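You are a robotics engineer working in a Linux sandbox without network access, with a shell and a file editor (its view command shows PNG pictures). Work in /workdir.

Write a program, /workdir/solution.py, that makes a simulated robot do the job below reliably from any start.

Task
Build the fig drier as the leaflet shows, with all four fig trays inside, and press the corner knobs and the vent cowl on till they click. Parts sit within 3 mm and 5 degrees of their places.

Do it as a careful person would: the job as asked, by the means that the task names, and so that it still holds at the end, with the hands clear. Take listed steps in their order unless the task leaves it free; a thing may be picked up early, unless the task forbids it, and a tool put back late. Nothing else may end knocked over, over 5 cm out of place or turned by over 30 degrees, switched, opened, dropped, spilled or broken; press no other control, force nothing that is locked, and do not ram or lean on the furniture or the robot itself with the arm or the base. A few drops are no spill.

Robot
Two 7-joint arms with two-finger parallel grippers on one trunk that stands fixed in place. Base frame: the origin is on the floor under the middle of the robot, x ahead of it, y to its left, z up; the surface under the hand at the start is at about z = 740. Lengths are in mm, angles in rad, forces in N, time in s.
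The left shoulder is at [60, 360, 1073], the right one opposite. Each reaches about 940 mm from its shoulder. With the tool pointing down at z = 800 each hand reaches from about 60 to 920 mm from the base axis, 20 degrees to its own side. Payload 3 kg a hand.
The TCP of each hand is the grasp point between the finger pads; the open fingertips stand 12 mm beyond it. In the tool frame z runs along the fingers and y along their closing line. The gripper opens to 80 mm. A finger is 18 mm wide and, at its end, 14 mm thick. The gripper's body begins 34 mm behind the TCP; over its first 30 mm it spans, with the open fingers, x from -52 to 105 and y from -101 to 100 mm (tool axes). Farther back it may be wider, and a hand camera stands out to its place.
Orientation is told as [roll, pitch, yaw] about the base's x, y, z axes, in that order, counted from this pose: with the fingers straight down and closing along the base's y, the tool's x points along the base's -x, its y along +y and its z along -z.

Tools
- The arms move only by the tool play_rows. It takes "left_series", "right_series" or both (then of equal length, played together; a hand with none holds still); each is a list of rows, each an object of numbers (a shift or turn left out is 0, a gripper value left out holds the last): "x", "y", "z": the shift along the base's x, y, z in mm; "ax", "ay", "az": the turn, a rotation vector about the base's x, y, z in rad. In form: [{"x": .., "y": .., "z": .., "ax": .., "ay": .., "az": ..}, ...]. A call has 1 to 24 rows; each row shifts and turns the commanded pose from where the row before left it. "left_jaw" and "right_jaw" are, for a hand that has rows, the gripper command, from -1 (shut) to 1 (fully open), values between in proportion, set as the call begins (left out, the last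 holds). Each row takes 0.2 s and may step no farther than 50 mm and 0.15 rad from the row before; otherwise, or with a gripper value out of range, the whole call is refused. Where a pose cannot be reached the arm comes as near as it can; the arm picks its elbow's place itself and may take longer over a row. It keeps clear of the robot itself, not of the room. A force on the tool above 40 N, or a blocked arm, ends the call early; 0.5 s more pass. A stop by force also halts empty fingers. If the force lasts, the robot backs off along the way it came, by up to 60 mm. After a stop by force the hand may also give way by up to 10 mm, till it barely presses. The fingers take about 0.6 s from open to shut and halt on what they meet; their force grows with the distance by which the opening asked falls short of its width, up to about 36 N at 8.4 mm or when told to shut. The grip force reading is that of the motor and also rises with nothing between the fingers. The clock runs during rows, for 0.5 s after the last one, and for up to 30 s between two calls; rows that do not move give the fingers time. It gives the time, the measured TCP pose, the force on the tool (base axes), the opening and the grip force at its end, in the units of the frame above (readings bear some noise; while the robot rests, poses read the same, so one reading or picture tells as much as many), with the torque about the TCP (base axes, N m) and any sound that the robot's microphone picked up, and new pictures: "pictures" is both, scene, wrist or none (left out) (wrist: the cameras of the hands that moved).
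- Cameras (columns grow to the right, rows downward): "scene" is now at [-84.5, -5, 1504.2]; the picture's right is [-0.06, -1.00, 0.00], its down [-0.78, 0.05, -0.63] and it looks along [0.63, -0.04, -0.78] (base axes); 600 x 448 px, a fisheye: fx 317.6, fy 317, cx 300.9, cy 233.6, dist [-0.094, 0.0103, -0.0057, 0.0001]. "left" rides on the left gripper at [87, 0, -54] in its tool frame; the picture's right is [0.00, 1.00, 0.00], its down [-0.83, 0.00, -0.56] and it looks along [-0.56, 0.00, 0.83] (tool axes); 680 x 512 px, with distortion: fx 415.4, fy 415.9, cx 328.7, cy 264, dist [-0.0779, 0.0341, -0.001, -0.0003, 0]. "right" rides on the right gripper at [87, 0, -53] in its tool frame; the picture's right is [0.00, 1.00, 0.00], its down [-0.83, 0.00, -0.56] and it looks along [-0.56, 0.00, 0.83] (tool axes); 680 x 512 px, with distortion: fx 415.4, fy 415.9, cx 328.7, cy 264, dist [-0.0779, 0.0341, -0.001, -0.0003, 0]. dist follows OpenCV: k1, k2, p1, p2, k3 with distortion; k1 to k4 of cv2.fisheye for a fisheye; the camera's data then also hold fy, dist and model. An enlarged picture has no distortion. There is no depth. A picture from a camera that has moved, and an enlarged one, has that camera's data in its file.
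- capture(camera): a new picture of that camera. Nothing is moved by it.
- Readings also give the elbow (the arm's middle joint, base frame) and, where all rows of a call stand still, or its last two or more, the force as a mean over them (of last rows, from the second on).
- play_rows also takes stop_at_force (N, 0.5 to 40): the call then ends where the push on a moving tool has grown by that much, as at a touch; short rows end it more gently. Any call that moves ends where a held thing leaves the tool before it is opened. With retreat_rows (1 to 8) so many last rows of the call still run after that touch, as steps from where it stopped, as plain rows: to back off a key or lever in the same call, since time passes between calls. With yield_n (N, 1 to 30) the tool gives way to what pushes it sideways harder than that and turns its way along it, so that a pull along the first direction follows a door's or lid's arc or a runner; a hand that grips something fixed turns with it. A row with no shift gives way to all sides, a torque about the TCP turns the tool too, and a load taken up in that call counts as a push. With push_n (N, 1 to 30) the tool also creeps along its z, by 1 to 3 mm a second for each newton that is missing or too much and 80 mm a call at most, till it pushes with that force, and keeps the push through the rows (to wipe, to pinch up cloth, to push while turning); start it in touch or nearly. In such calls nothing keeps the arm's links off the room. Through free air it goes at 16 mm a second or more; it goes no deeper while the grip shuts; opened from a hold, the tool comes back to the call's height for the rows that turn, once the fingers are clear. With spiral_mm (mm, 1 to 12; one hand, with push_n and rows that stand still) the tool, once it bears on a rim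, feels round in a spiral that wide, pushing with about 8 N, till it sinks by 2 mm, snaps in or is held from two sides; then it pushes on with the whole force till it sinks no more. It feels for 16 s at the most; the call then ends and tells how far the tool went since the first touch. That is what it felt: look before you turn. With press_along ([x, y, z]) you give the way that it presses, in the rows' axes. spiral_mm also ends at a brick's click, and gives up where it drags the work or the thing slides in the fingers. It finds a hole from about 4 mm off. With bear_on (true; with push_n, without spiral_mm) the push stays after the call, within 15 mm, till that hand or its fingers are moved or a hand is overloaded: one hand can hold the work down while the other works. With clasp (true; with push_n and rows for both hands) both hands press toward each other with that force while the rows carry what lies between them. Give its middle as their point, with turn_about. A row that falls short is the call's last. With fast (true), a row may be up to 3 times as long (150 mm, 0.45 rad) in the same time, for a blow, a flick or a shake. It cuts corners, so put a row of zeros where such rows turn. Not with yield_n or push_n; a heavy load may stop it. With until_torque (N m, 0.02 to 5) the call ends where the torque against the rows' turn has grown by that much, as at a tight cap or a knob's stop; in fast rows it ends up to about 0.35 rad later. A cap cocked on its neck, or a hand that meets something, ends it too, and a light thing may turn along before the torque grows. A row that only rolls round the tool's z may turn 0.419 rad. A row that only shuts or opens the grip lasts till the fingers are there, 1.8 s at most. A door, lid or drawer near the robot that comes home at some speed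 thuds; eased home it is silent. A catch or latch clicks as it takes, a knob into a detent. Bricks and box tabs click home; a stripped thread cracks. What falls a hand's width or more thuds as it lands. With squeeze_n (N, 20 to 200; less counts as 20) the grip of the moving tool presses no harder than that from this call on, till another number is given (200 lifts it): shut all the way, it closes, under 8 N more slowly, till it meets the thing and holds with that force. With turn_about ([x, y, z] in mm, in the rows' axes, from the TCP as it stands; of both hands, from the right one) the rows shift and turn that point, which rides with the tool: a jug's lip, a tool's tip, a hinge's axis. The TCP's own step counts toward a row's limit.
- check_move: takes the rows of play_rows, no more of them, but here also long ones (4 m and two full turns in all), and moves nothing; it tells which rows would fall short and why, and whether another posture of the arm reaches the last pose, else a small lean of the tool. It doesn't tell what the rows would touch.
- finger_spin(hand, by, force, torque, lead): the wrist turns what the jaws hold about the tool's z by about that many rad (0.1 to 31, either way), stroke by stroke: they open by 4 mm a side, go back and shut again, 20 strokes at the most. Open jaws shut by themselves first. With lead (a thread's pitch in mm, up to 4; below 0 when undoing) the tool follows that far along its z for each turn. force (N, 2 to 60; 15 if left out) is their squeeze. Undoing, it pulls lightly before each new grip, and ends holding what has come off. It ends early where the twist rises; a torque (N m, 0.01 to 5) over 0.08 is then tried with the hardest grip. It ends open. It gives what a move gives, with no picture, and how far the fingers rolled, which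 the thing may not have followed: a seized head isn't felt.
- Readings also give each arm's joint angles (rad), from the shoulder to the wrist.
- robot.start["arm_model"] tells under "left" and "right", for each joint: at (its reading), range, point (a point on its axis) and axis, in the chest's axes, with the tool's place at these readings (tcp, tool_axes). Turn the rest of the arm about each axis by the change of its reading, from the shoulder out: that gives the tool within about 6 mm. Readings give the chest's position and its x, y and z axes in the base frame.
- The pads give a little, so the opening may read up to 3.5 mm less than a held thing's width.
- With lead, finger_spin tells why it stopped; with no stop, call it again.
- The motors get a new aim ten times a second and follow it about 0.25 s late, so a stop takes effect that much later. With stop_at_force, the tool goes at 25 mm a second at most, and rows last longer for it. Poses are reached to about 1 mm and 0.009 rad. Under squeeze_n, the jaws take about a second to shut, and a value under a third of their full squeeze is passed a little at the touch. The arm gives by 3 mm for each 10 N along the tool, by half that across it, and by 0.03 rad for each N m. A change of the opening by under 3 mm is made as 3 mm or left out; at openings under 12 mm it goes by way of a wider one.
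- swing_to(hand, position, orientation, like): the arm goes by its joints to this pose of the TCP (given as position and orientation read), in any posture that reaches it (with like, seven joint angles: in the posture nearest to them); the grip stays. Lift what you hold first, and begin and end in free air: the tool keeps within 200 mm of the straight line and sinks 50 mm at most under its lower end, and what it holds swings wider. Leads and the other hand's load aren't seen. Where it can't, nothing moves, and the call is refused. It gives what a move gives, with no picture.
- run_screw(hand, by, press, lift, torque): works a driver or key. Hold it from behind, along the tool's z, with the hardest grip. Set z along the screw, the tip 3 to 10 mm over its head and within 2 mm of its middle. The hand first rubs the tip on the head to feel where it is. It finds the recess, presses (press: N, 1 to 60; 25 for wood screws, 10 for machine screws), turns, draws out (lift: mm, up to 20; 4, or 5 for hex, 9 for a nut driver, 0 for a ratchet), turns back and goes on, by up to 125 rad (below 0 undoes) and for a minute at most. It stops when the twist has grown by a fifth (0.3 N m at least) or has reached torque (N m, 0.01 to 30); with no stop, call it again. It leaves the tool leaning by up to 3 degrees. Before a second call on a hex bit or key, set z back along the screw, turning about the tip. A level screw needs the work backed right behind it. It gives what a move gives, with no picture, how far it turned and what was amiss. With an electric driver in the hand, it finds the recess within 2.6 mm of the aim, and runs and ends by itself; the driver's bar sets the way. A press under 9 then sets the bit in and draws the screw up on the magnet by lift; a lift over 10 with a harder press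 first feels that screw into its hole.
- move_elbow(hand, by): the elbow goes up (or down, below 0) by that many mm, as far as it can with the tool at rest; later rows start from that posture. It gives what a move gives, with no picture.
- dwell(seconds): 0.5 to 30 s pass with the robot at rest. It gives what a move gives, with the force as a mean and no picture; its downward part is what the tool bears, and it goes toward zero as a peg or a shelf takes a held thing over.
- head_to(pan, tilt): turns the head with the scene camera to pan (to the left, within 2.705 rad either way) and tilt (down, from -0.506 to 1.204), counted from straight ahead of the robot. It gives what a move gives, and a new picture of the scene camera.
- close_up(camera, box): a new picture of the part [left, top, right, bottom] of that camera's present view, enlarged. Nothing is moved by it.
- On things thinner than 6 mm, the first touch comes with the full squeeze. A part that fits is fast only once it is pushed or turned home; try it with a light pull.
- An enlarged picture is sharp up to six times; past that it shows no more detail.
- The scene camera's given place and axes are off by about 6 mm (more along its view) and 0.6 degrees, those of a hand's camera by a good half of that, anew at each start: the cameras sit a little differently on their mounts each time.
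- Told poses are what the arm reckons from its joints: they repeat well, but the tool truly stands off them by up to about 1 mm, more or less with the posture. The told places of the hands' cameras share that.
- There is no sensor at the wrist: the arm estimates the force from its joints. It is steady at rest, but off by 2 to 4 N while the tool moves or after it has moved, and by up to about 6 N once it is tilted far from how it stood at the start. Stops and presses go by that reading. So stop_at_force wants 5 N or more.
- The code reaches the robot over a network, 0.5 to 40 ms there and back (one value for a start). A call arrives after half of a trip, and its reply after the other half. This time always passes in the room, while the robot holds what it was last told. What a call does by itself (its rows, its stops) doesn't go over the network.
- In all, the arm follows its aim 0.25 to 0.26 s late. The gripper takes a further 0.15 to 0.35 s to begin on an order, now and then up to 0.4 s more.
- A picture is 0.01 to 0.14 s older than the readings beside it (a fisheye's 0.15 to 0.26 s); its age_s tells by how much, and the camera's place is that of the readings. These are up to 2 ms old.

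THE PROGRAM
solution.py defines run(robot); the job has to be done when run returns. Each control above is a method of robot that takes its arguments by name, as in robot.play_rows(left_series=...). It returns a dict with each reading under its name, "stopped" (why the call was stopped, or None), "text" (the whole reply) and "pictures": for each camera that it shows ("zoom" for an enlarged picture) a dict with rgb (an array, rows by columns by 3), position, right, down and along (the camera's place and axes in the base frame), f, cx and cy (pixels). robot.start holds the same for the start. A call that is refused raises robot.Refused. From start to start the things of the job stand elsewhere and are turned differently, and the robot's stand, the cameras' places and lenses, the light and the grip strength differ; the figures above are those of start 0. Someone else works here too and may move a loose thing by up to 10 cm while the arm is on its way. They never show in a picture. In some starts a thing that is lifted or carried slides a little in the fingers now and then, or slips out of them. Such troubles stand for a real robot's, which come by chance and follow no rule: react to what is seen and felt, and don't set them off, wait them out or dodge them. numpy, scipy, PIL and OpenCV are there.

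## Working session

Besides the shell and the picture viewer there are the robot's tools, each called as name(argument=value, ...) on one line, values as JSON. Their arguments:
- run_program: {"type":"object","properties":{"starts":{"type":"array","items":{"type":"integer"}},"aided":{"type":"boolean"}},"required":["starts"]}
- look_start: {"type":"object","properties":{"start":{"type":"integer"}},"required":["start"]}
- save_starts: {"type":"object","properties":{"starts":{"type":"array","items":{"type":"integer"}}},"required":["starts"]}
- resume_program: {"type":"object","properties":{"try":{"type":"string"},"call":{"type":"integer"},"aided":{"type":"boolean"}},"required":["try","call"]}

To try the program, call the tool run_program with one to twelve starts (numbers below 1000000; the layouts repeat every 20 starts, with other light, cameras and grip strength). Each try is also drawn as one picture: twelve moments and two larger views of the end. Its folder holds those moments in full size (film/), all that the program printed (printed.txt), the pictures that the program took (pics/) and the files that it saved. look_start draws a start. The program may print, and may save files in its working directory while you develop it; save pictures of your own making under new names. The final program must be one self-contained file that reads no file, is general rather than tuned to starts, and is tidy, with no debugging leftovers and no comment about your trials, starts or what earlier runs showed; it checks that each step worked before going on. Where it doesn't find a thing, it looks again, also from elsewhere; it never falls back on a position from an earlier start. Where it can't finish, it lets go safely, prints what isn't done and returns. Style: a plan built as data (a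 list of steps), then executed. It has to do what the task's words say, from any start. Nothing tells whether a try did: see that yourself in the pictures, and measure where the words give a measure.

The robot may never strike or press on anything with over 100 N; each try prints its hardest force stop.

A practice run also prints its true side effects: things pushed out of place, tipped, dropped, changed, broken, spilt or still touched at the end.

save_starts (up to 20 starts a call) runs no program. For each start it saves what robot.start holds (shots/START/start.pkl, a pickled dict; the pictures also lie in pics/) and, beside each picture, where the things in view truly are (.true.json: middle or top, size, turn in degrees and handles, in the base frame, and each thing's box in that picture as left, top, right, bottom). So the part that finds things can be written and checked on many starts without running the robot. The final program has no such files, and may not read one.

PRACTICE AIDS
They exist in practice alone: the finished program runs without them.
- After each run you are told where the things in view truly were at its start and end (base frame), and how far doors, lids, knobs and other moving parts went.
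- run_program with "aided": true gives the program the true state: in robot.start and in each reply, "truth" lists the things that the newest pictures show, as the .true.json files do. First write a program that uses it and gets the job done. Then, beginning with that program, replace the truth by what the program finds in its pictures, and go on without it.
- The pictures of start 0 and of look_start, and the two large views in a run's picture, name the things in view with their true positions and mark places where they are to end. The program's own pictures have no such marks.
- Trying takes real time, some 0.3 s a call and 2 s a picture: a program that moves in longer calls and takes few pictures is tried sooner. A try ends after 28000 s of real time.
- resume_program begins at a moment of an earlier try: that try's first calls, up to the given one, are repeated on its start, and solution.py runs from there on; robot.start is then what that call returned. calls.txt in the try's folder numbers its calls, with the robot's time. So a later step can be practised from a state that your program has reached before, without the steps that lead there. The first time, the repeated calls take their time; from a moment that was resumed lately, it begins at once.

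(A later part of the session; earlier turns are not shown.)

```bash
cd /workdir && cat src/72_scout.py
```

```text
# ---------------------------------------------------------------- looking

# How far off a pose may be, along and about its own axes.
ON_A_PLANE = (6.0, 6.0, 0.7, 0.002, 0.002, 0.06)
IN_THE_RACK = (3.0, 3.0, 1.0, 0.005, 0.02, 0.02)
ON_RUNNERS = (1.0, 3.0, 0.3, 0.003, 0.003, 0.01)
LOOSELY_SEATED = (3.0, 3.0, 3.0, 0.02, 0.02, 0.02)
MOVED = (60.0, 60.0, 0.7, 0.002, 0.002, 0.2)
ANYHOW = (8.0, 8.0, 8.0, 0.12, 0.12, 0.12)
DRIER_PLAY = (3.0, 3.0, 0.7, 0.003, 0.003, 0.02)
BETWEEN_THE_ARMS = (1.2, 1.2, 1.2, 0.002, 0.002, 0.003)
MOST_SEARCHES = 3


class Scout(Bench):
    """Finds the parts and measures them."""

    def __init__(self, robot):
        super().__init__(robot)
        self.head_error = IDENTITY

    # Looking over the table

    def head_views(self):
        self.park()
        lens = View(self.robot.head_to(pan=0.0, tilt=0.8)["pictures"]["scene"], self.head_error)
        boxes = [lens.box_around(around(at(AREA[:, 0].mean(), y, self.table_z), 230, 60)) for y in (440, 0, -440)]
        return [View(self.robot.close_up(camera="scene", box=box)["pictures"]["zoom"], self.head_error)
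                for box in boxes]

    @staticmethod
    def is_taken(kind, pose, others):
        """Whether a part of this kind could not stand there for the others."""
        core = moved(pose, circle(0.2 * kind.spacing, 0.0))
        return any(other.kind.shape.gap(moved(inverse(other.pose), core)) < 0 for other in others)

    def candidates(self, views, kind, low, high, others, blockers=()):
        """The places at which the views show a part of this kind on the table, the likeliest first."""
        shape, found = FULL_RACK if kind is RACKS else kind.shape, []
        for guess, alike in search(views, kind, np.maximum(low, AREA[0]), np.minimum(high, AREA[1]), self.table_z):
            if not self.is_taken(kind, guess, others):
                starts = [(0, shift, 0, 0, 0, 0) for shift in (-20, -10, 0, 10, 20)] if kind is RACKS else (None,)
                pose, agreement = fit(views, shape, guess, ON_A_PLANE, blockers, starts=starts)
                if agreement > kind.least_agreement:
                    found.append((upright(pose), alike * agreement))
        return [pose for pose, merit in sorted(found, key=lambda entry: -entry[1]) if merit > kind.least_merit]

    def enter(self, views, kinds):
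        """Notes the parts in the views that are still missing; a small one only if a close look bears it out."""
        for kind in kinds:
            missing = len(self.all_of(kind)) < kind.count
            for pose in self.candidates(views, kind, *AREA, self.parts) if missing else ():
                if len(self.all_of(kind)) < kind.count and not self.is_taken(kind, pose, self.parts):
                    if kind is BASES and pose[1, 1] < pose[0, 1]:
                        pose = pose @ at(yaw=math.pi)  # its front is the opening that faces the left arm
                    self.parts.append(part := Part(kind, pose))
                    if kind.round and not self.visit(self.nearer_arm(part), part):
                        self.parts.remove(part)
                    if kind is RACKS:
                        self.parts += [Part(FRAMES, pose @ seat, part, seat) for seat in FRAMES_IN_RACK]
                        self.parts += [Part(SCREENS, pose @ seat, part, seat) for seat in SCREENS_IN_RACK]

    def survey(self, views, needed):
        """Finds the parts in the head's views, and with the hands' cameras those needed that do not show there."""
        self.enter(views, needed)
        for arm, y, yaw in ((self.right, -440, 0), (self.right, -200, 0), (self.right, -560, 0.8),
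                            (self.left, 0, -0.5), (self.left, 230, 0), (self.left, 480, 0)):
            for x in (700, 500):
                if any(len(self.all_of(kind)) < kind.count for kind in needed):
                    self.travel(arm, at(x, y, 1040, yaw))
                    self.enter([arm.look(around(at(x + 100, y, self.table_z), 400))], needed)
        for kind in needed:
            if not self.all_of(kind):
                raise Setback(f"no {kind.name} was found")
            self.parts += [Part(kind, self.all_of(kind)[0].pose, lost=True) for _ in range(kind.count - len(self.all_of(kind)))]

    def free_area(self, views):
        """The corners of the piece of the table on which things can be set down."""
        pose, agreement = fit(views, TABLE, at(AREA[0, 0] + 5, 0, self.table_z), (10, 100, 0.7, 0.002, 0.002, 0.003),
                              starts=[(0, y, 0, 0, 0, 0) for y in range(-160, 161, 10)])
        corners = moved(pose, [(8, 635, 0), (8, -635, 0)]) if agreement > 1.4 * CLEAR_SIGHT else np.zeros((0, 3))
        points = np.vstack([self.obstacles(), corners])[:, :2]
        return np.array([points.min(0), np.minimum(points.max(0), AREA[1])])

    # Looking at one part

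    def blockers(self, part, pose):
        return [(other.kind.shape, other.pose) for other in self.standing(part)
                if apart(other.pose, pose) < 420 and not other.lost and other.holder is not part]

    def sight(self, arm, part):
        """Measures a part at its last place; returns whether it is still there."""
        kind = part.kind
        spread = ON_A_PLANE if self.is_on_table(part) else IN_THE_RACK if part.holder else LOOSELY_SEATED
        view = arm.look(surroundings(kind.shape, part.pose, 15))
        pose, agreement = fit([view], kind.shape, part.pose, spread, self.blockers(part, part.pose))
        least = CLEAR_SIGHT * (0.6 if part.stray and not self.is_on_table(part) else 1.0)
        shift = np.linalg.norm(moved(pose, kind.middle) - moved(part.pose, kind.middle))
        there = agreement > least and shift < (20 if part.stray and agreement > 1.5 * CLEAR_SIGHT else 7)
        if there:
            part.note(pose)
        return there

    def visit(self, arm, part, yaw=0.0):
        """Looks for a part from high up, where it is seen even if it has been moved; returns whether it was."""
        kind, spot = part.kind, part.pose[:2, 3]
        if part.holder:
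            self.overlook(arm, part.holder, yaw)
            return True
        self.travel(arm, self.overhead(arm, at(*part.pose[:3, 3], yaw) @ at(x=-60)))
        view = arm.look(around(part.pose, np.linalg.norm(kind.shape.bounds[1, :2]) + 120, kind.top[2]))
        others = [other for other in self.standing(part) if apart(other.pose, part.pose) > kind.spacing / 2]
        blockers = self.blockers(part, part.pose)
        poses = self.candidates([view], kind, spot - 125, spot + 125, others, blockers)
        if kind is COWLS:  # from above it may have just the table's colour
            pose, agreement = scan([view], kind.shape, part.pose, MOVED, blockers, count=40000)
            poses = [upright(pose)] if agreement > 1.2 * CLEAR_SIGHT else poses
        if poses:
            part.note(poses[0] if kind.count == 1 else min(poses, key=lambda pose: apart(pose, part.pose)))
        part.lost = not poses
        return bool(poses)

    def overlook(self, arm, holder, yaw=0.0):
        self.travel(arm, self.overhead(arm, arm.looking_at(moved(holder.pose, 90 * UP), 400, yaw)))
        self.locate(arm, holder)

    def locate(self, arm, holder):
        """Measures the rack or the drier as a whole, even if it has been moved, from elsewhere if need be."""
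        shape, guess, mate = self.assembly(holder), upright(holder.pose, self.table_z), arm.mate
        blockers = self.blockers(holder, guess) + ([(mate.load.kind.shape, mate.held())] if mate.load else [])
        for yaw in (None, 1.0, 1.5):
            if yaw:
                self.cross(arm, self.overhead(arm, arm.looking_at(moved(guess, 90 * UP), 520, -yaw * arm.side, -0.3)))
            views = [arm.look(surroundings(shape, guess, 90))]
            guesses = RACKS.spun(guess) if holder.kind is RACKS else [guess]
            guesses += [scan(views, shape, guess, spread, blockers, 40000)[0] for spread in (np.divide(MOVED, 2), MOVED)]
            pose, agreement = best_of(*(method(views, shape, upright(pose, self.table_z), ON_A_PLANE, blockers)
                                        for pose in guesses for method in (fit, scan)))
            if agreement > CLEAR_SIGHT * (1.0 if apart(pose, guess) < 20 else 1.25) \
                    and views[0].inside(views[0].pixels(moved(pose, shape.bounds.mean(0))), 60):
                return self.put_at(holder, pose)
        raise Setback(f"the {holder.kind.name} is not where it was")

    def sight_load(self, arm, *watchers):
        """Measures how the part lies in the hand; with a watcher's help, even if it has swung."""
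        shape, guess = arm.load.kind.shape, arm.held()
        views = [camera.look(surroundings(shape, guess, 25)) for camera in (arm, *watchers)]
        step, traces = adjust([(view, shape, ()) for view in views],
                              lambda step: [arm.pose @ motion(step) @ arm.lie] * len(views), arm.load.kind.play)
        pose, agreement = best_of((arm.pose @ motion(step) @ arm.lie, agreement_of(traces)),
                                  *(scan(views, shape, guess, ANYHOW, count=20000) for _ in watchers))
        if agreement > 0.7 * CLEAR_SIGHT:
            arm.lie = inverse(arm.pose) @ pose

    def measure(self, arm, part):
        """Measures the drier and a part at it together, with both hands' cameras; returns the part's pose on the base."""
        watcher, kind, shape = arm.mate, part.kind, self.assembly(self.base)
        held, on_base = part is arm.load, inverse(self.base.pose) @ part.pose
        play = kind.play if held else ON_RUNNERS if kind is TRAYS else LOOSELY_SEATED
        guess, lie = (arm.held(), arm.lie) if held else (part.pose, IDENTITY)
        near = arm.look(surroundings(kind.shape, guess, 30))
        far = watcher.look(np.vstack([surroundings(shape, self.base.pose, 0), surroundings(kind.shape, guess, 0)]))

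        def bearer(drier):
            return arm.pose if held else drier @ on_base

        def place(unknowns):
            base = upright(self.base.pose, self.table_z)
            drier, skew = base @ motion(unknowns[:6]), base @ motion(unknowns[12:]) @ inverse(base)
            pose = bearer(drier) @ motion(unknowns[6:12]) @ lie
            return drier, pose, skew @ drier, skew @ pose

        def attempt(start):
            drier, pose = place(start)[:2]
            sights = [(view, *seen) for view in (near, far)
                      for seen in ((shape, [(kind.shape, pose)]), (kind.shape, [(shape, drier)]))]
            unknowns, traces = adjust(sights, place, (*DRIER_PLAY, *play, *BETWEEN_THE_ARMS), start=start)
            drier, pose = place(unknowns)[:2]
            buried = shape.share_of(moved(inverse(drier) @ pose, kind.shape.points))
            return agreement_of(traces[1::2]) - buried, agreement_of(traces[::2]), unknowns

        seen, drier_seen, unknowns = attempt(np.zeros(18))
        if drier_seen < 1.25 * CLEAR_SIGHT:
            self.locate(watcher, self.base)
            seen, drier_seen, unknowns = attempt(np.zeros(18))
        for spread in (np.divide(ANYHOW, 2), ANYHOW):
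            if seen < (1.5 if held else 1.2) * kind.clear_sight:
                drier = place(unknowns)[0]
                slid = scan([near, far], kind.shape, bearer(drier) @ lie, spread, [(shape, drier)])[0]
                other = attempt(np.r_[unknowns[:6], step_of(inverse(bearer(drier)) @ slid @ inverse(lie)), unknowns[12:]])
                if other[0] > seen + (0.04 if held else 0.1):
                    seen, drier_seen, unknowns = other
        if seen < kind.clear_sight or drier_seen < 0.7 * CLEAR_SIGHT:
            part.lost = not held
            raise Setback(f"the {kind.name} is not seen at the drier")
        drier, pose, skewed, _ = place(unknowns)
        watcher.posture_error = inverse(far.told @ watcher.mount_error) @ drier @ inverse(skewed) @ far.pose
        self.put_at(self.base, drier)
        part.pose = pose
        if held:
            arm.lie = inverse(arm.pose) @ pose
        return inverse(drier) @ pose

    # Looking for a part that is lost

    def views_around(self, point, radius):
        """Pictures of what lies about a point, from all the sides that the hands can get to."""
        views, yaws = [], [2.8, 1.9, 0.95, 0.0, -0.95, -1.9, -2.8]
        for yaw in yaws if self.right.pose[1, 3] > -self.left.pose[1, 3] else yaws[::-1]:
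            poses = {arm: self.overhead(arm, arm.looking_at(point, 380, yaw, -0.2)) for arm in self.arms}
            arm = max(self.arms, key=lambda arm: arm.reaches(poses[arm], -30) * (arm.slack(poses[arm]) + 30))
            if arm.reaches(poses[arm], -30):
                arm.set_jaws(80)
                self.travel(arm, poses[arm])
                views.append(arm.look(ball(radius, 0.0) + point))
        return views

    def may_lie(self, part, pose):
        """Whether a pose is neither in the table, nor at the leaflet, nor that of another such part."""
        middle = moved(pose, part.kind.middle)
        return middle[2] > self.table_z and middle[0] < AREA[1, 0] + 10 \
            and all(np.linalg.norm(middle - moved(other.pose, part.kind.middle)) > 12
                    for other in self.standing(part) if other.kind is part.kind and not other.lost)

    def inspect(self, part, guess):
        """Looks closely at a place; returns whether the part lies there, about as guessed or turned over."""
        kind, before = part.kind, part.pose
        views = self.views_around(moved(guess, kind.middle), np.linalg.norm(kind.shape.bounds[1] - kind.middle) + 25)
        blockers = self.blockers(part, guess)

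        def rated(pose, agreement):
            points = moved(pose, kind.shape.points)
            sunk = (self.table_z - 1.5 - points[points[:, 0] > AREA[0, 0] + 10, 2]).max(initial=0.0)
            buried = sum((SLOTTED_RACK if shape is RACK else shape).share_of(moved(inverse(place), points))
                         for shape, place in blockers)
            return pose, agreement - 0.02 * sunk - buried

        pose, agreement = rated(*fit(views, kind.shape, guess, LOOSELY_SEATED, blockers))
        for _ in range(2):
            pose, agreement = best_of((pose, agreement), *(rated(*scan(views, kind.shape, start, ANYHOW, blockers))
                                                           for start in kind.flipped(pose)))
        if agreement < CLEAR_SIGHT * (1.0 if kind.round or part.searches < 2 else 0.85) or not self.may_lie(part, pose):
            return False
        if kind is SCREENS:  # it is alike either way up, and topples over the edge that it lands on
            pose = min(pose, pose @ at(z=SCREEN_HEIGHT) @ rolled(math.pi),
                       key=lambda pose: apart(pose, before) + pose[2, 3])
        part.note(pose)
        part.holder, part.lost, part.stray, part.doubts, part.searches = None, False, True, 0, 0
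        return True

    def recover(self, part):
        """Finds a lost part: in the seat that it was at, near its last place or else anywhere on the table."""
        seats = sorted((self.base.pose @ seat for seat in SEATS[part.kind]), key=lambda pose: misfit_of(part.pose, pose)[0])
        if not part.searches and any(apart(part.pose, pose) < 70 and self.inspect(part, pose) for pose in seats[:1]):
            return self.park()
        last = moved(part.pose, part.kind.middle)[:2]
        elsewhere = [np.array([AREA[:, 0].mean(), y]) for y in (-520, -180, 180, 520)]
        spots = [last, *sorted(elsewhere, key=lambda spot: np.linalg.norm(spot - last))]
        part.searches += 1
        for spot in spots if part.searches <= MOST_SEARCHES else ():
            views = self.views_around(np.r_[spot, self.table_z + 50], 260)
            low, high = np.maximum(spot - 260, AREA[0] - 60), np.minimum(spot + 260, AREA[1] + 60)
            hunt = Hunt(views, self.blockers(part, at(*spot)), part.kind,
                        np.r_[low, self.table_z - CELL], np.r_[high, self.table_z + 310])
            if any(self.may_lie(part, guess) and self.inspect(part, guess) for guess in hunt.guesses(3 * part.searches)):
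                return self.park()
        raise Setback(f"a {part.kind.name} is nowhere to be seen")

    def find(self, kind):
        """The parts of a kind that wait to be built in, after looking for all that is lost."""
        for part in self.standing():
            if part.lost:
                self.recover(part)
        return [part for part in self.standing() if part.kind is kind and part.holder is not self.base]

    # Finding how the cameras truly sit

    def calibrate_hand(self, arm, part):
        """Finds how the hand's camera truly sits, from one part seen from several sides."""
        shape, guess, seen = part.kind.shape, part.pose, []
        for yaw, pitch in ((0, 0), (-1.2, 0), (0, 0.4), (1.57, 0), (2.3, 0.2), (3.0, 0)):
            arm.go(arm.looking_at(guess[:3, 3], 305, -arm.side * yaw, pitch))
            view = arm.look(moved(guess, 1.3 * shape.points))
            pose, _ = fit([view], shape, guess, (10, 10, 3, 0.001, 0.001, 0.03), reaches=(12, 8, 6, 4, 3, 2),
                          starts=[(x, y, 0, 0, 0, 0) for x in (-9, 0, 9) for y in (-9, 0, 9)])
            pose, agreement = fit([view], shape, pose, (5, 5, 5, 0.02, 0.02, 0.02), reaches=(2, *FINE))
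            if agreement < part.kind.least_agreement:
                raise Setback(f"the {part.kind.name} was lost from sight")
            seen.append((view.told, inverse(view.pose) @ pose))

        def misfit(unknowns):
            back = inverse(guess @ at(*unknowns[6:]))
            errors = [step_of(back @ told @ motion(unknowns[:6]) @ local) for told, local in seen]
            return np.r_[(errors / np.array([0.3, 0.3, 0.4, 0.002, 0.002, 0.002])).ravel(),
                         unknowns[:3] / 3, unknowns[3:6] / 0.005]

        result = least_squares(misfit, np.zeros(10), x_scale=[1, 1, 1, 0.01, 0.01, 0.01, 1, 1, 1, 0.01], loss="soft_l1")
        if np.abs(result.fun.reshape(-1, 6)[:, :3]).max() > 8:
            raise Setback(f"the views of the {part.kind.name} do not agree")
        arm.mount_error = motion(result.x[:6])
        part.pose = guess @ at(*result.x[6:])

    def calibrate_head(self, views, known):
        """Finds how the head's camera truly sits, from parts that the hands have measured."""
        pairs = []
        for part in known:
            spot = part.pose[:2, 3]
            for pose in self.candidates(views, part.kind, spot - 40, spot + 40, [])[:1]:
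                turn = yaw_of(part.pose) - yaw_of(pose)
                corners = [(x, y, 10) for x, y in both(70, 60)]
                pairs.append((moved(pose @ at(yaw=turn - wrapped(turn, math.pi)), corners), moved(part.pose, corners)))
        if not pairs:
            raise Setback("the head's camera does not show what the hands saw")
        seen, true = (np.vstack(points) for points in zip(*pairs))
        view = views[1]
        told = view.told

        def rays(camera, points):
            local = moved(inverse(camera), points)
            return local / np.linalg.norm(local, axis=1, keepdims=True)

        def misfit(step):
            camera = told @ motion(step)
            return np.r_[1000 * (rays(camera, true) - rays(view.pose, seen)).ravel(), step[:3] / 6, step[3:] / 0.01]

        step = least_squares(misfit, np.zeros(6), x_scale=[1, 1, 1, 0.001, 0.001, 0.001]).x
        self.head_error = motion(step)
        return [View(view.picture, self.head_error) for view in views]
```

```bash
cd /workdir && cat src/75_handler.py src/90_plan.py
```

```text
# ---------------------------------------------------------------- taking, passing and putting down


@dataclass(eq=False)
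class Hold:
    """A way for an arm to take a part where it lies."""
    arm: Arm
    part: Part
    pose: np.ndarray  # the part's, spun to suit the grip
    grip: Grip

    @cached_property
    def hand(self):
        return self.pose @ self.grip.coming


@lru_cache(maxsize=None)
def landing(kind, grip):
    """A part's pose as it meets the table: upright, or a round one as nearly so as the hand's body allows."""
    if grip.rough is not None:
        return grip.rough
    for lean in sorted(0.08 * np.arange(-40, 41), key=abs) if kind.round else ():
        pose = raised(pitched(lean), -kind.shape.lowest(pitched(lean)))
        if hand_shape(grip.opening).lowest(pose @ grip.pose) > 1.0:
            return pose
    return IDENTITY


class Handler(Scout):
    """Moves the parts about."""

    def __init__(self, robot):
        super().__init__(robot)
        self.misses = []  # hand poses in which the fingers did not get their part
        self.known_area = AREA

    @staticmethod
    def holds(arm, part, place, grips):
        """The ways in which an arm reaches a part that lies in this place."""
        found = (Hold(arm, part, pose, grip) for pose in part.kind.spun(place) for grip in grips)
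        return [hold for hold in found if arm.reaches(hold.hand)]

    def drop_under(self, part, hand):
        """How far the fingertips are from the nearest thing that could bear a part when they press on it."""
        tip = moved(hand, (0, 0, -FINGERTIP))
        return np.linalg.norm(self.obstacles(part) - tip, axis=1).min(initial=tip[2] - self.table_z)

    def cost(self, hold):
        missed = sum((misfit_of(hold.hand, pose) < (10, 0.5)).all() for pose in self.misses)
        behind = moved(hold.hand, [(0, 101, 34), (0, -101, 34), (-105, 0, 36)])[:, 0].max() - AREA[1, 0]
        unsteady = self.drop_under(hold.part, hold.hand) if hold.grip.pinch else 0.0
        return hold.arm.strain(hold.hand) + hold.grip.cost + 150 * missed + 5 * (max(behind, 0.0) + unsteady)

    def rough_holds(self, arm, part):
        """Ways to get hold of a round part just to move it, however it lies and however tight its place."""
        points, middle = part.points(), moved(part.pose, part.kind.middle)
        foot, outward = points[:, 2].min(), arm.easy_yaw(part.pose) + arm.side * ROLL_MIDDLE
        attitudes = [at(yaw=outward) @ pitched(-lean) @ rolled(sway) @ at(yaw=yaw - outward)
                     for lean in (0.0, 0.1, 0.15, 0.2, 0.25, 0.3) for sway in (0.0, 0.2, -0.2) for yaw in turns(36)]
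        attitudes += [at(yaw=yaw) @ pitched(lean) for lean in (0.5, -0.5, 0.65, -0.65, 0.8, -0.8) for yaw in turns(36)]
        for attitude, aside in itertools.product(attitudes, (0, 4, -4, 7, -7)):
            hand = at(*middle) @ attitude @ at(x=aside)
            width = np.ptp(points @ hand[:3, 1])
            opening = round(width) + 10
            rise = max(3.0 + abs(aside), foot + 2 - hand_shape(opening).lowest(hand))
            if rise < FINGERTIP - 1 and arm.reaches(hand := backed(hand, rise), 3):
                grip = Grip(inverse(part.pose) @ hand, width, opening, cost=10 * (width + rise) + 200 * tilt_of(hand),
                            rough=at(*-part.pose[:2, 3], -foot) @ part.pose)
                yield Hold(arm, part, part.pose, grip)

    def all_holds(self, part):
        holds = [hold for arm in self.arms for hold in self.holds(arm, part, part.pose, part.kind.grips)]
        holds += [hold for arm in self.arms if part.kind.round for hold in self.rough_holds(arm, part)]
        return sorted(holds, key=self.cost)

    def is_clear_hold(self, hold, points, margin):
        return all(self.is_clear(hold.arm, hold.hand, opening, points, margin)
                   for opening in (hold.grip.opening, round(hold.grip.width)))

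    def is_open(self, hold, margin=3.0):
        return self.is_clear_hold(hold, self.obstacles(hold.part), margin) and self.can_go((hold.arm, hold.hand))

    def open_holds(self, holds):
        """The first few holds that are open, those ahead that leave the hand room to spare."""
        for margin in (3.0, 1.0):
            found = list(itertools.islice((hold for hold in holds if self.is_open(hold, margin)), 8))
            if found:
                break
        return sorted(found, key=lambda hold: not self.is_open(hold, 7.0))

    def close_on(self, arm, part, grip):
        """From just before a part, looks at it once more, goes in and shuts the fingers on it."""
        if part is not arm.mate.load and not self.sight(arm, part):
            trouble = f"the {part.kind.name} is not where it was"
        else:
            goal = part.pose @ grip.coming
            arm.settle(backed(goal, 26))
            beyond = grip.pinch and (6 if self.drop_under(part, goal) < 12 else 2)
            touched = arm.feel(-goal[:3, 2] * (26 + beyond), 8, stride=2 if grip.pinch else 4)
            trouble = f"the fingers met something beside the {part.kind.name}"
            if not touched or (inverse(goal) @ arm.pose)[2, 3] < 2 + grip.pinch:
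                if touched and grip.pinch:
                    arm.go(backed(arm.pose, -1.5))
                if arm.grasp(part, grip):
                    return
                trouble = f"the fingers missed the {part.kind.name}"
            self.misses.append(goal)
        arm.go(backed(arm.pose, 45), stride=15)
        part.doubts += 1
        part.lost = part is not arm.mate.load and (part.stray or part.doubts > 1)
        raise Setback(trouble)

    def pick(self, hold):
        """Picks a part up unless it turns out to have been moved; returns whether it did."""
        arm, part = hold.arm, hold.part
        part.pose = hold.pose
        if part.holder or self.is_on_table(part) and not part.stray:
            arm.set_jaws(80)
            if not self.visit(arm, part, yaw_of(hold.hand)) or (misfit_of(part.pose, hold.pose) > (12, 0.15)).any():
                return False
        arm.set_jaws(hold.grip.opening)
        self.travel(arm, backed(part.pose @ hold.grip.coming, 35))
        self.close_on(arm, part, hold.grip)
        if part.kind is TRAYS and self.building:
            on_base = moved(inverse(self.base.pose), part.points())
            if BASE.gap(on_base) < -10 and on_base[:, 1].mean() > 30:  # it sticks out of the drier
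                arm.go(at(*self.base.pose[:3, :3] @ (0, 110 - on_base[:, 1].min(), 3)) @ arm.pose, stride=8)
        arm.lift(30)
        return True

    def pick_leaning_screen(self, part):
        """Picks up a screen whose top has fallen against that of the one in the rack; returns whether it lies so.

        Both are lifted a little and let down: the other sinks back into its slot and leaves this one the higher.
        """
        arm, grip = self.right, SCREENS.grips[0]
        for other in self.all_of(SCREENS):
            foot, top = moved(inverse(other.pose) @ part.pose, [0 * UP, SCREENS.top])
            if other.holder and other.holder.kind is RACKS and np.linalg.norm(top - SCREENS.top) < 25:
                across = np.sign(foot[0]) * other.pose[:3, 0]
                beside = min(SCREENS.spun(other.pose @ at(y=top[1])), key=lambda pose: arm.strain(pose @ grip.pose))
                hand = beside @ grip.pose
                arm.set_jaws(44)
                self.travel(arm, at(*(top[0] * np.sign(foot[0]) - 4) * across + 35 * UP) @ hand)
                arm.feel((0, 0, -35), 8, stride=4)
                arm.set_jaws(0)
                arm.go(at(*4 * across + 14 * UP) @ hand, stride=3)
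                arm.set_jaws(26)
                arm.go(at(*8 * across + 18 * UP) @ hand, stride=3)
                part.lost = not arm.grasp(part, grip)
                arm.lift(30)
                return True
        return False

    def put_down(self, arm, pose):
        self.travel(arm, raised(pose, 25) @ inverse(arm.lie))
        self.sight_load(arm)
        arm.settle(raised(pose, 20) @ inverse(arm.lie))
        arm.feel((0, 0, -22), 6, stride=2)
        part = arm.let_go()
        part.lost, part.stray = tilt_of(pose) > 0.1, False
        part.pose = part.pose if part.lost else upright(part.pose, pose[2, 3])
        arm.go(backed(arm.pose, 35), stride=10)

    def free_spots(self, part, keep_off):
        """Places on the table for a part, the nearest first, that keep clear of these poses of the base."""
        kind, (low, high) = part.kind, self.known_area
        others, points = self.standing(part), self.obstacles(part)
        spots = [at(x, y, self.table_z, yaw) for x in np.arange(low[0], high[0], 15) for y in np.arange(low[1], high[1], 15)
                 for yaw in ((0.0,) if kind.round else (0.0, QUARTER))]
        room = kind.room + 10
        if kind.round and tilt_of(part.pose) > 0.1:  # it may roll, and the hand may have to take it from any side
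            low, room = low + (40, 0), 125
        for spot in sorted(spots, key=lambda spot: apart(spot, part.pose)):
            outline = moved(spot, kind.shape.points[::3])
            if ((outline[:, :2] > low) & (outline[:, :2] < high)).all() \
                    and all(BASE.gap(moved(inverse(pose), outline)) > room for pose in keep_off) \
                    and not self.is_taken(kind, spot, others) \
                    and kind.shape.gap(moved(inverse(spot), points)) > (35 if kind.round else 15):
                yield spot

    def landing_at(self, spot, arm, part, grip):
        """A pose at the spot in which the arm can set down a part that it holds by this grip, if there is one."""
        poses = [pose @ landing(part.kind, grip) for pose in part.kind.spun(spot)]
        for pose in sorted(poses, key=lambda pose: arm.strain(pose @ grip.pose)):
            if arm.reaches(pose @ grip.pose, 15) and self.is_open(Hold(arm, part, pose, grip)):
                return pose
        return None

    def shift(self, part, spots):
        """Sets a part down, as upright as can be, at the first of the spots to which an arm can carry it."""
        holds = self.open_holds(sorted(self.all_holds(part), key=lambda hold: tilt_of(landing(part.kind, hold.grip))
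                                       + 4 * (hold.grip.rough is not None)))
        for spot, hold in ((spot, hold) for spot in (spots if holds else ()) for hold in holds):
            pose = self.landing_at(spot, hold.arm, part, hold.grip)
            if pose is not None:
                if self.pick(hold):
                    self.put_down(hold.arm, pose)
                return True
        return False

    def put_back(self, arm):
        """Sets down what the hand holds: in its place in the rack, or on the table."""
        part = arm.load
        if part.kind.marks:
            poses = (self.landing_at(spot, arm, part, arm.grip) for spot in self.free_spots(part, [self.base.pose]))
        else:
            poses = (pose for pose in part.kind.spun(self.all_of(RACKS)[0].pose @ part.seat)
                     if arm.reaches(pose @ arm.grip.pose, 0))
        flat = at(*arm.held()[:2, 3], self.table_z) @ at(*-arm.held()[:3, 3]) @ arm.held()
        flat = raised(flat, self.headroom([(part.kind.shape, flat)], BERTH) - BERTH)
        self.put_down(arm, next((pose for pose in poses if pose is not None), flat))

    def meetings(self, giver, kind, held, grip):
        """Poses in the air, the best first, in which a part that is held so can be taken by the other hand."""
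        hand, ups = hand_shape(80), [held[:3, 2], grip.pose[:3, 2]][::giver.side]
        if abs(ups[0] @ ups[1]) > 0.5 or hand.escape(grip.pose, grip.pose[:3, 2], moved(held, hand.skin), 20):
            return []
        turn = Rotation.align_vectors([(0, 1, 1), (0, -1, 1)], ups)[0].as_rotvec()
        found = []
        for y, yaw in itertools.product((0, 130, -130, 260, -260), (0, 0.35, -0.35)):
            pose = at(620, y, self.table_z + 200, yaw) @ motion([0, 0, 0, *turn]) @ at(*-kind.middle)
            hands = ((giver, held), (giver.mate, grip.pose))
            if all(arm.reaches(pose @ place, 40) for arm, place in hands):
                pose = raised(pose, -200)
                rise = self.headroom([(kind.shape, pose)] + [(hand, pose @ place) for _, place in hands], LOAD_HEIGHT)
                found.append((rise + sum(arm.strain(pose @ place) for arm, place in hands), raised(pose, rise + 15)))
        return [pose for _, pose in sorted(found, key=lambda entry: entry[0])]

    def hand_over(self, giver, grip, pose):
        """Passes the held part to the other hand, which takes it by this grip."""
        taker, part = giver.mate, giver.load
        self.withdraw(taker, taker.rest)
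        self.cross(giver, pose @ inverse(giver.lie))
        taker.set_jaws(80)
        beside = [giver.held() @ grip.pose @ at(0, y, 110) for y in (90, -90)]  # so as not to see it edge on
        self.cross(taker, min(beside, key=lambda pose: pose[:3, 3] @ (giver.pose[:3, 2] + (1, 0, 0))))
        self.sight_load(giver, taker)
        part.pose, part.stray = giver.held(), True
        taker.go(*(backed(part.pose @ grip.pose, distance) for distance in (110, 35)), stride=20)
        taker.set_jaws(grip.opening)
        self.close_on(taker, part, grip)
        giver.let_go()
        giver.go(backed(giver.pose, 110), stride=15)
        self.withdraw(giver, giver.rest)
        self.sight_load(taker)


# ---------------------------------------------------------------- the plan

TRIES = 10
CLEAR_AWAY = ("take the hands clear", Builder.finish)
PLAN = [
    ("find the parts", Builder.look_round),
    ("calibrate the right hand's camera", Builder.calibrate, "right", ROOFS),
    ("calibrate the left hand's camera", Builder.calibrate, "left", TRAYS),
    ("take stock of the parts", Builder.take_stock),
    ("clear a place to build at", Builder.clear_site),
    ("peg the nearer side frame into the base", Builder.build_in, FRAMES, NEAR_SEAT, Builder.stand_in),
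    ("draw the base within reach", Builder.site_base, NEAR_SEAT),
    ("peg the other side frame into the base", Builder.build_in, FRAMES, FAR_SEAT, Builder.stand_in),
    ("bring out the parts that the drier would hide", Builder.gather),
    ("slide the back screen down", Builder.build_in, SCREENS, BACK_SEAT, Builder.stand_in),
    *((f"slide fig tray {number} in", Builder.build_in, TRAYS, seat, Builder.slide_in)
      for number, seat in enumerate(TRAY_SEATS, 1)),
    ("slide the front screen down", Builder.build_in, SCREENS, FRONT_SEAT, Builder.stand_in),
    ("set the roof on the pegs", Builder.build_in, ROOFS, ROOF_SEAT, Builder.stand_in),
    *((f"press corner knob {number} on till it clicks", Builder.build_in, KNOBS, seat, Builder.set_on)
      for number, seat in enumerate(KNOB_SEATS, 1)),
    ("press the vent cowl on till it clicks", Builder.build_in, COWLS, COWL_SEAT, Builder.set_on),
    CLEAR_AWAY,
]


def carry_out(builder, name, action, *arguments):
    """Tries a step a few times; returns whether it was done."""
    for _ in range(TRIES):
        try:
            action(builder, *arguments)
            return True
        except (Setback, builder.robot.Refused) as trouble:
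            print(f"{name}: {trouble}")
    return False


def run(robot):
    builder = Builder(robot)
    for number, step in enumerate(PLAN):
        if not carry_out(builder, *step):
            carry_out(builder, *CLEAR_AWAY)
            print("Not done: " + "; ".join(name for name, *_ in PLAN[number:]))
            return
    print("The fig drier is built.")
```

```bash
cd /workdir && cat src/80_builder.py
```

```text
# ---------------------------------------------------------------- the job

NUDGES = [(0.0, 0.0), (0.0, 0.0), (1.3, 0.0), (-1.3, 0.0), (0.0, 1.3), (0.0, -1.3)]
HINDRANCES = {KNOBS: 250, COWLS: 250, TRAYS: 250, ROOFS: 800}  # what it is worth, in mm of way, to leave them be


class Builder(Handler):
    """Builds the drier."""

    def __init__(self, robot):
        super().__init__(robot)
        self.measured = []

    # Getting ready

    def look_round(self):
        self.parts = []
        self.survey(self.head_views(), LARGE)

    def calibrate(self, hand, kind):
        arm = getattr(self, hand)
        part = max(self.find(kind), key=lambda part: arm.slack(part.pose))
        if not self.visit(arm, part):
            raise Setback(f"the {kind.name} is not where it was")
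        self.calibrate_hand(arm, part)
        self.measured.append(part)

    def take_stock(self):
        self.table_z = float(np.mean([part.pose[2, 3] for part in self.measured]))
        views = self.calibrate_head(self.head_views(), self.measured)
        self.parts = []
        self.survey(views, LARGE)
        self.overlook(self.right, self.all_of(RACKS)[0])
        self.survey(views, SMALL)
        self.known_area = self.free_area(views)

    # Getting a part into a hand that can bring it to its seat

    def placings(self, arm, kind, seat, grip, spare=6.0, base=None):
        """The poses on the base, each with its way in, by which the arm can seat a part that it holds by this grip."""
        if not grip.seats or kind is TRAYS and arm is self.right:
            return
        base = self.base.pose if base is None else base
        found = [(pose, entry) for pose in ([seat] if kind is TRAYS else kind.spun(seat)) for entry in kind.entries
                 if all(arm.reaches(base @ pose @ shift @ grip.pose, spare) for shift in (entry[0], entry[-1], kind.last))]
        for pose, entry in sorted(found, key=lambda placing: arm.strain(base @ placing[0] @ placing[1][0] @ grip.pose)):
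            if tilt_of(grip.pose) < 0.05 or self.is_clear(arm, base @ pose @ grip.pose, grip.opening, self.obstacles()):
                yield pose, entry

    def best_hold(self, kind, places, seat):
        """The hold, if any, by which one of some parts goes straight from its place to the seat."""
        options = []
        for arm, grip in itertools.product(self.arms, kind.grips):
            for pose, _ in itertools.islice(self.placings(arm, kind, seat, grip), 1):
                strain = arm.strain(self.base.pose @ pose @ grip.pose)
                options += [(strain + self.cost(hold) + 0.05 * apart(place, self.base.pose), hold)
                            for part, place in places.items() for hold in self.holds(arm, part, place, [grip])]
        return next(iter(self.open_holds([hold for _, hold in sorted(options, key=lambda option: option[0])])), None)

    def routes(self, giver, kind, held, seat, passes):
        """Hand-overs (grip, pose) that bring a part to a hand that can seat it, at once or by a further one."""
        for grip in (grip for grip in kind.grips if not grip.pinch and grip.cost <= 100):
            if any(self.placings(giver.mate, kind, seat, grip)) if passes == 1 else not grip.seats:
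                poses = self.meetings(giver, kind, held, grip)
                if poses and (passes == 1 or any(self.routes(giver.mate, kind, grip.pose, seat, 1))):
                    yield from ((grip, pose) for pose in poses[:4])

    def pass_on(self, arm, seat):
        """Hands the held part over toward a hand that can seat it; returns whether there was a way."""
        self.withdraw(arm.mate, arm.mate.rest)
        for passes in (1, 2):
            for grip, pose in self.routes(arm, arm.load.kind, inverse(arm.lie), seat, passes):
                if self.can_go((arm, pose @ inverse(arm.lie)), (arm.mate, pose @ grip.pose)):
                    self.hand_over(arm, grip, pose)
                    return True
        return False

    def bring_nearer(self, part, seat):
        """Moves a part on toward a pose from which it can go to the seat; returns whether there was a way."""
        kind = part.kind
        if kind.marks:
            return self.shift(part, (spot for spot in self.free_spots(part, [self.base.pose])
                                     if self.best_hold(kind, {part: spot}, seat)))
        for hold in self.all_holds(part):
            if self.is_open(hold) and any(any(self.routes(hold.arm, kind, hold.grip.pose, seat, passes)) for passes in (1, 2)):
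                self.pick(hold)
                return True
        return kind is SCREENS and self.pick_leaning_screen(part)

    def fetch(self, kind, seat):
        """Picks up a part for the seat or brings one nearer. One that has strayed goes first."""
        for stray in (True, False):
            parts = [part for part in self.find(kind) if part.stray == stray]
            hold = parts and self.best_hold(kind, {part: part.pose for part in parts}, seat)
            if hold:
                self.pick(hold)
            if hold or any(self.bring_nearer(part, seat) for part in parts):
                return
        for part in self.find(kind):
            part.lost = True  # it may not lie as it seemed to
        raise Setback(f"no {kind.name} can be reached")

    def take(self, kind, seat):
        """Returns an arm that holds a part for this seat."""
        for _ in range(10):
            arm = self.left if self.left.load else self.right
            if not arm.load:
                self.fetch(kind, seat)
            elif any(self.placings(arm, kind, seat, arm.grip, 2)) and not (kind.marks and arm.tries > 1):
                arm.tries += 1
                return arm
            elif kind.marks or not self.pass_on(arm, seat):
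                self.put_back(arm)
        raise Setback(f"no {kind.name} could be taken")

    # The base

    def is_workable(self, base, spare):
        """Whether the arms reach all that they have to build on a base in this pose."""
        jobs = [(FRAMES, NEAR_SEAT), (FRAMES, FAR_SEAT), (SCREENS, BACK_SEAT), (SCREENS, FRONT_SEAT),
                (TRAYS, TRAY_SEATS[0]), (TRAYS, TRAY_SEATS[-1]), (ROOFS, ROOF_SEAT)]
        return all(any(any(self.placings(self.left if kind is TRAYS else self.right, kind, seat, grip, spare, base))
                       for grip in kind.grips[:2]) for kind, seat in jobs)

    def track(self, *stops):
        """The base's poses on its way through these stops."""
        return [at(*(share * (end - start)[:3, 3])) @ start
                for start, end in zip((self.base.pose, *stops), stops) for share in np.linspace(0, 1, 9)]

    def in_the_way(self, stops, spare):
        backs = [inverse(pose) for pose in self.track(*stops)]
        found = []
        for part in self.standing(self.base):
            if part.holder is not self.base and any(apart(part.pose, stop) < 300 for stop in (self.base.pose, *stops)):
                points = moved(part.pose, part.kind.shape.points[::4])
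                gaps = [BASE.gap(moved(back, points)) for back in backs]
                if min(gaps) < min(spare, gaps[0] - 1) or gaps[-1] < part.kind.room + spare - 8:
                    found.append(part)
        return found

    def last_chances(self):
        """For each small part that is hemmed in now, the ways to take it once the rack is empty."""
        rack = self.all_of(RACKS)[0].points()
        for part in (*self.all_of(KNOBS), *self.all_of(COWLS)):
            if not any(self.is_open(hold) for arm in self.arms for hold in self.holds(arm, part, part.pose, part.kind.grips)):
                yield [hold for hold in self.all_holds(part) if self.is_clear_hold(hold, rack, 1.0)]

    def choose_site(self):
        """The stops on the base's way to the handiest place to build at, and the parts that have to make way."""
        base, options = self.base.pose, []
        edge = self.known_area[0, 0] + base[0, 3] - self.base.points()[:, 0].min()
        for x, y in itertools.product(np.arange(edge - 20, 760, 10), base[1, 3] + np.arange(-120, 121, 10)):
            site = at(x, y, base[2, 3], yaw_of(base))
            beyond = sum(self.right.slack(site @ raised(seat, 30)) < 15 for seat in KNOB_SEATS)
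            cost = apart(site, base) + 5 * max(0.0, edge - x) + 50 * beyond
            options += [(cost, [site]), (cost + 60, [at(base[0, 3] - x) @ site, site])]
        best, chances = (math.inf, None, []), list(filter(None, self.last_chances()))
        for cost, stops in sorted(options, key=lambda option: option[0]):
            if cost < best[0] and self.is_workable(stops[-1], 22):
                hindrances = self.in_the_way(stops, 12)
                cost += sum(HINDRANCES.get(part.kind, math.inf) for part in hindrances)
                drier = moved(stops[-1], WHOLE_DRIER.skin)
                if cost < best[0]:
                    cost += sum(400 for holds in chances if not any(self.is_clear_hold(hold, drier, 6.0) for hold in holds))
                    best = min(best, (cost, stops, hindrances), key=lambda option: option[0])
        if best[1] is None:
            raise Setback("there is no room to build the drier")
        return best[1:]

    def is_handy(self, part, place, site):
        """Whether a part in this place can be picked up to be built in, even with the whole drier at the site."""
        points = np.vstack([moved(site, WHOLE_DRIER.skin), self.all_of(RACKS)[0].points()])
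        return any(self.is_clear_hold(hold, points, 5.0)
                   for arm in ([self.left] if part.kind is TRAYS else self.arms) for grip in part.kind.grips if grip.seats
                   for hold in self.holds(arm, part, place, [grip]))

    def move_aside(self, part, track):
        return self.shift(part, (spot for spot in self.free_spots(part, track) if self.is_handy(part, spot, track[-1])))

    def make_room(self, track):
        """Moves one of the trays farther out, toward the table's left corners; returns whether there was a way."""
        def remoteness(pose):
            return pose[1, 3] + abs(pose[0, 3] - self.known_area[:, 0].mean())

        for tray in sorted(self.find(TRAYS), key=lambda tray: -remoteness(tray.pose)):
            spots = [spot for spot in self.free_spots(tray, track) if remoteness(spot) > remoteness(tray.pose) + 25]
            if self.shift(tray, (spot for spot in sorted(spots, key=remoteness, reverse=True)
                                 if self.is_handy(tray, spot, track[-1]))):
                return True
        return False

    def gather(self, *stops):
        """Brings out, while they can be reached, the parts that the drier would hide at the end of these stops."""
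        self.empty_hands()
        track = self.track(*stops) or [self.base.pose]
        for part in (*self.find(TRAYS), *self.find(KNOBS), *self.find(COWLS)):
            for _ in range(2):
                if self.is_handy(part, part.pose, track[-1]) or part.lost or not self.move_aside(part, track):
                    break

    def clear_site(self, landmark=None):
        """Looks at the base, or at a part on it, and moves away what is in its way; returns the stops on that way."""
        self.empty_hands()
        for _ in range(10):
            base, = self.find(BASES)
            if self.visit(self.nearer_arm(base), landmark or base):
                stops, hindrances = self.choose_site()
                if not hindrances:
                    self.gather(*stops)
                    self.building = True
                    return stops
                track = self.track(*stops)
                if not (any(self.move_aside(part, track) for part in hindrances) or self.make_room(track)):
                    raise Setback(f"there is no room for the {hindrances[0].kind.name}")
        raise Setback("the way for the base cannot be cleared")

    def draw_base(self, frame, stop):
        """Takes hold of a side frame that is pegged into the base and slides the base to the stop by it."""
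        way = (stop - self.base.pose)[:3, 3]
        heading = unit(way)
        holds = [hold for hold in self.all_holds(frame) if hold.grip.seats and hold.arm.reaches(at(*way) @ hold.hand)]
        holds.sort(key=lambda hold: self.cost(hold) + 10 * hold.hand[:3, 3] @ heading)
        hold = next(filter(self.is_open, holds), None)  # at its trailing end, or else it would tip out of the holes
        if hold is None:
            raise Setback("the base cannot be reached")
        arm = hold.arm
        arm.set_jaws(hold.grip.opening)
        self.travel(arm, backed(hold.hand, 35))
        self.close_on(arm, frame, hold.grip)
        start = arm.pose
        braced = start @ rolled(0.14 * np.cross(heading, UP) @ start[:3, 0])  # this keeps the frame upright
        try:
            arm.move(at(*way / 4) @ braced, at(*way) @ braced, stride=5, stop_at_force=15)
            arm.go(at(*(arm.pose - start)[:3, 3]) @ start)
            arm.let_go()
        finally:
            self.put_at(self.base, at(*(arm.pose - start)[:2, 3]) @ self.base.pose)
        arm.lift(35)
        self.overlook(arm, self.base)
        frame.pose = self.base.pose @ frame.seat
        self.measure(arm, frame)

    def site_base(self, seat):
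        """Draws the base, by the side frame in this seat, to where the arms reach all of the drier."""
        for count in range(6):
            frame = self.build_in(FRAMES, seat, Builder.stand_in)
            stops = self.clear_site(frame)
            if apart(stops[-1], self.base.pose) < (30 if count else 5) and self.is_workable(self.base.pose, 12) \
                    and not self.in_the_way([self.base.pose], 4):
                return
            self.draw_base(frame, stops[0])
        raise Setback("the base is not within reach")

    # Putting a part in

    def line_up(self, arm, seat):
        """Brings the held part before its seat and measures both; returns its pose on the base and its way in."""
        kind = arm.load.kind
        for _ in range(5):
            pose, entry = next(self.placings(arm, kind, seat, arm.grip, 2), (None, None))
            if pose is None:
                raise Setback(f"the {kind.name} cannot be brought to its place")
            start = pose @ at(*entry[0][:3, 3]) @ kind.hover
            goal = self.base.pose @ start @ inverse(arm.lie)
            self.travel(arm, goal if apart(arm.pose, goal) < 30 else self.overhead(arm, goal))
            offset = (self.measure(arm, arm.load) - start)[:3, 3]
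            if np.linalg.norm(offset[:2]) < 8 and offset[2] < 40:
                return pose, entry
        raise Setback(f"the {kind.name} cannot be lined up")

    def engage(self, arm, seat):
        """Brings the held part some way into its seat; returns the pose on the base that it is to have."""
        for nudge in NUDGES:
            pose, entry = self.line_up(arm, seat)
            way = [self.base.pose @ at(*nudge) @ pose @ shift @ inverse(arm.lie) for shift in entry]
            arm.settle(way[0], arm.lie[:3, 3])
            arm.move(*way[1:], start=way[0], stride=3.0 if arm.load.kind is TRAYS else 1.5, stop_at_force=10)
            error = step_of(inverse(pose @ entry[-1]) @ self.measure(arm, arm.load))
            if np.linalg.norm(error[:2]) < 4 and error[2] < 2.5 and np.linalg.norm(error[3:5]) < 0.04:
                return pose
            back = self.shift_to(arm, pose @ entry[0] @ at(y=22)) if arm.load.kind is TRAYS else (0, 0, 15)
            arm.go(at(*back) @ arm.pose, stride=8)
            self.locate(arm.mate, self.base)
        raise Setback(f"the {arm.load.kind.name} does not go in")

    def shift_to(self, arm, pose):
        """The shift that takes the held part to a pose on the base."""
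        return (self.base.pose @ pose - arm.held())[:3, 3]

    def stand_in(self, arm, seat):
        """Lowers a side frame, a screen or the roof into its seat and lets go."""
        part, pose = arm.load, self.engage(arm, seat)
        for _ in range(4):
            if part.kind is SCREENS:
                arm.settle(raised(self.base.pose @ pose, -self.shift_to(arm, pose)[2]) @ inverse(arm.lie))
            above_trays = self.base.pose[2, 3] + TRAY_SEATS[-1][2, 3] + TRAY_HEIGHT + FINGERTIP + 3
            depth = self.shift_to(arm, pose)[2] - 1.0
            if seat is FRONT_SEAT:
                depth = max(depth, above_trays - arm.pose[2, 3])
            if not arm.feel((0, 0, depth), 10, stride=4):
                break
            self.measure(arm, part)
            if self.lacks(part, seat) < 5:
                break
        else:
            arm.go(self.overhead(arm, arm.pose), stride=10)
            raise Setback(f"the {part.kind.name} jams")
        arm.let_go().pose = self.base.pose @ pose
        arm.lift(30)
        self.measure(arm, part)

    def slide_in(self, arm, seat):
        """Slides a tray in on its runners as far as the hand goes and lets go."""
        self.engage(arm, seat)
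        if arm.feel(self.shift_to(arm, raised(seat @ TRAYS.last, 4)), 8, stride=5):
            if np.linalg.norm(self.shift_to(arm, seat @ TRAYS.last)) > 8:
                arm.go(at(*self.shift_to(arm, seat @ TRAYS.entries[0][0] @ at(y=22))) @ arm.pose, stride=10)
                raise Setback("the tray catches on the frames")
        arm.feel((0, 0, self.shift_to(arm, seat)[2]), 6, stride=1.5)
        part = arm.let_go()
        part.pose = self.base.pose @ seat @ at(y=(inverse(self.base.pose) @ part.pose)[1, 3])
        arm.lift(18)
        arm.go(self.behind_tray(seat, self.lacks(part, seat) + 8, 18), stride=20)

    def set_on(self, arm, seat):
        """Sets a knob on its peg or the cowl in its collar and lets go."""
        arm.clicked = False
        pose = self.engage(arm, seat)
        for force in (6, 14):
            arm.feel((0, 0, self.shift_to(arm, pose)[2] + 1.0), force, stride=1.5)
            if force > 6:
                self.measure(arm, arm.load)
            if self.shift_to(arm, pose)[2] > -5.5:
                break
        else:  # it would fall off
            arm.lift(20)
            self.put_back(arm)
            raise Setback("it sticks on the way in")
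        part = arm.let_go()
        part.pose, part.clicked = self.base.pose @ raised(pose, 2), arm.clicked
        arm.go(backed(arm.pose, 30), stride=10)

    # Bringing it home

    def seating(self, part, seat):
        """Of the poses on the base in which a part fills the seat, the one nearest to its own."""
        return min(part.kind.spun(seat), key=lambda pose: misfit_of(self.base.pose @ pose, part.pose)[1])

    def lacks(self, part, seat):
        """How far a part still has to go into the seat; without end if it is not on its way in."""
        kind, on_base, pose = part.kind, inverse(self.base.pose) @ part.pose, self.seating(part, seat)
        x, y, z = moved(on_base, kind.top) - moved(pose, kind.top)
        across, along, most = (z, y, 60) if kind is TRAYS else (y, z, 12)
        straight = tilt_of(on_base) < 0.15 if kind.round else misfit_of(on_base, pose)[1] < 0.08
        return along if straight and math.hypot(x, across) < 4 and -4 < along < most else math.inf

    def behind_tray(self, seat, distance, height=0.0):
        """The left hand's pose with the back of an open finger at a tray that stands out this far."""
        poses = [self.base.pose @ seat @ at(0, distance + TRAY_DEPTH / 2 + FINGER_BACK, TRAY_HEIGHT + height, yaw)
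                 for yaw in (0, math.pi)]
        return min(poses, key=lambda pose: abs(self.left.roll(pose)))

    def push_tray(self, part, seat):
        """Pushes a tray that lies on its runners to the middle, the last few millimetres by sight."""
        arm, out, inward = self.left, self.lacks(part, seat), -self.base.pose[:3, 1]
        self.travel(arm, self.behind_tray(seat, out + 8, 18))
        arm.set_jaws(80)
        arm.settle(self.behind_tray(seat, out + 6))
        stride = out + 2.5
        for _ in range(4):
            arm.feel(stride * inward, 8, stride=4)
            reached = (self.behind_tray(seat, 0) - arm.pose)[:3, 3] @ inward
            part.pose = self.base.pose @ seat @ at(y=min(reached, out))
            self.measure(arm, part)
            out = self.lacks(part, seat)
            stride = out + 0.5
            if not 0.4 < out < 10:
                break
        back = at(*(-5 * inward)) @ arm.pose
        arm.go(back, raised(back, 60), stride=15)

    def press_on(self, part):
        """Presses the shut fingertips on the top of a part: firmly where it is to click."""
        top, points = moved(part.pose, part.kind.top), self.obstacles(part)
        options = [(arm, at(*top, yaw_of(arm.pose) + turn) @ pitched(lean) @ at(-7 * np.sign(lean), 0, FINGERTIP + 4))
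                   for arm in self.arms for turn in turns(12) for lean in (0, 0.15, -0.15, 0.3, -0.3)]
        for arm, pose in sorted(options, key=lambda option: 200 * tilt_of(option[1])
                                + misfit_of(option[1], option[0].pose) @ (1, 50)):
            if arm.reaches(raised(pose, 15), 3) and self.is_clear(arm, pose, 0, points):
                break
        else:
            raise Setback(f"the {part.kind.name} cannot be reached")
        self.travel(arm, raised(pose, 12))
        arm.set_jaws(0)
        arm.settle(raised(pose, 6))
        arm.feel((0, 0, -25), 6, stride=2)
        arm.lift(arm.press(28 if part.kind.round else 8) + 25)
        part.clicked = part.kind.round and arm.clicked
        if not part.clicked:
            arm.set_jaws(80)
            self.measure(arm, part)

    def build_in(self, kind, seat, put_in):
        """Puts a part in its seat, unless it is there already, brings it home and returns it."""
        self.find(kind)
        part = next((part for part in self.standing() if part.kind is kind and not part.doubts
                     and self.lacks(part, seat) < math.inf), None)
        if part is None:
            arm = self.take(kind, seat)
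            part = arm.load
            put_in(self, arm, seat)
        for count in range(4):
            lack = self.lacks(part, seat)
            if part.clicked or ((count > 1 and lack < 0.8) if kind.round else lack < 1.7):
                part.holder, part.seat, part.stray = self.base, self.seating(part, seat), False
                part.pose = self.base.pose @ part.seat
                return part
            if lack == math.inf:
                break
            self.push_tray(part, seat) if kind is TRAYS else self.press_on(part)
        part.stray, part.doubts, part.lost = True, 1, bool(kind.marks)
        raise Setback(f"the {kind.name} does not sit in its place")

    def empty_hands(self):
        for arm in self.arms:
            if arm.load:
                self.put_back(arm)

    def finish(self):
        self.empty_hands()
        self.park()
```

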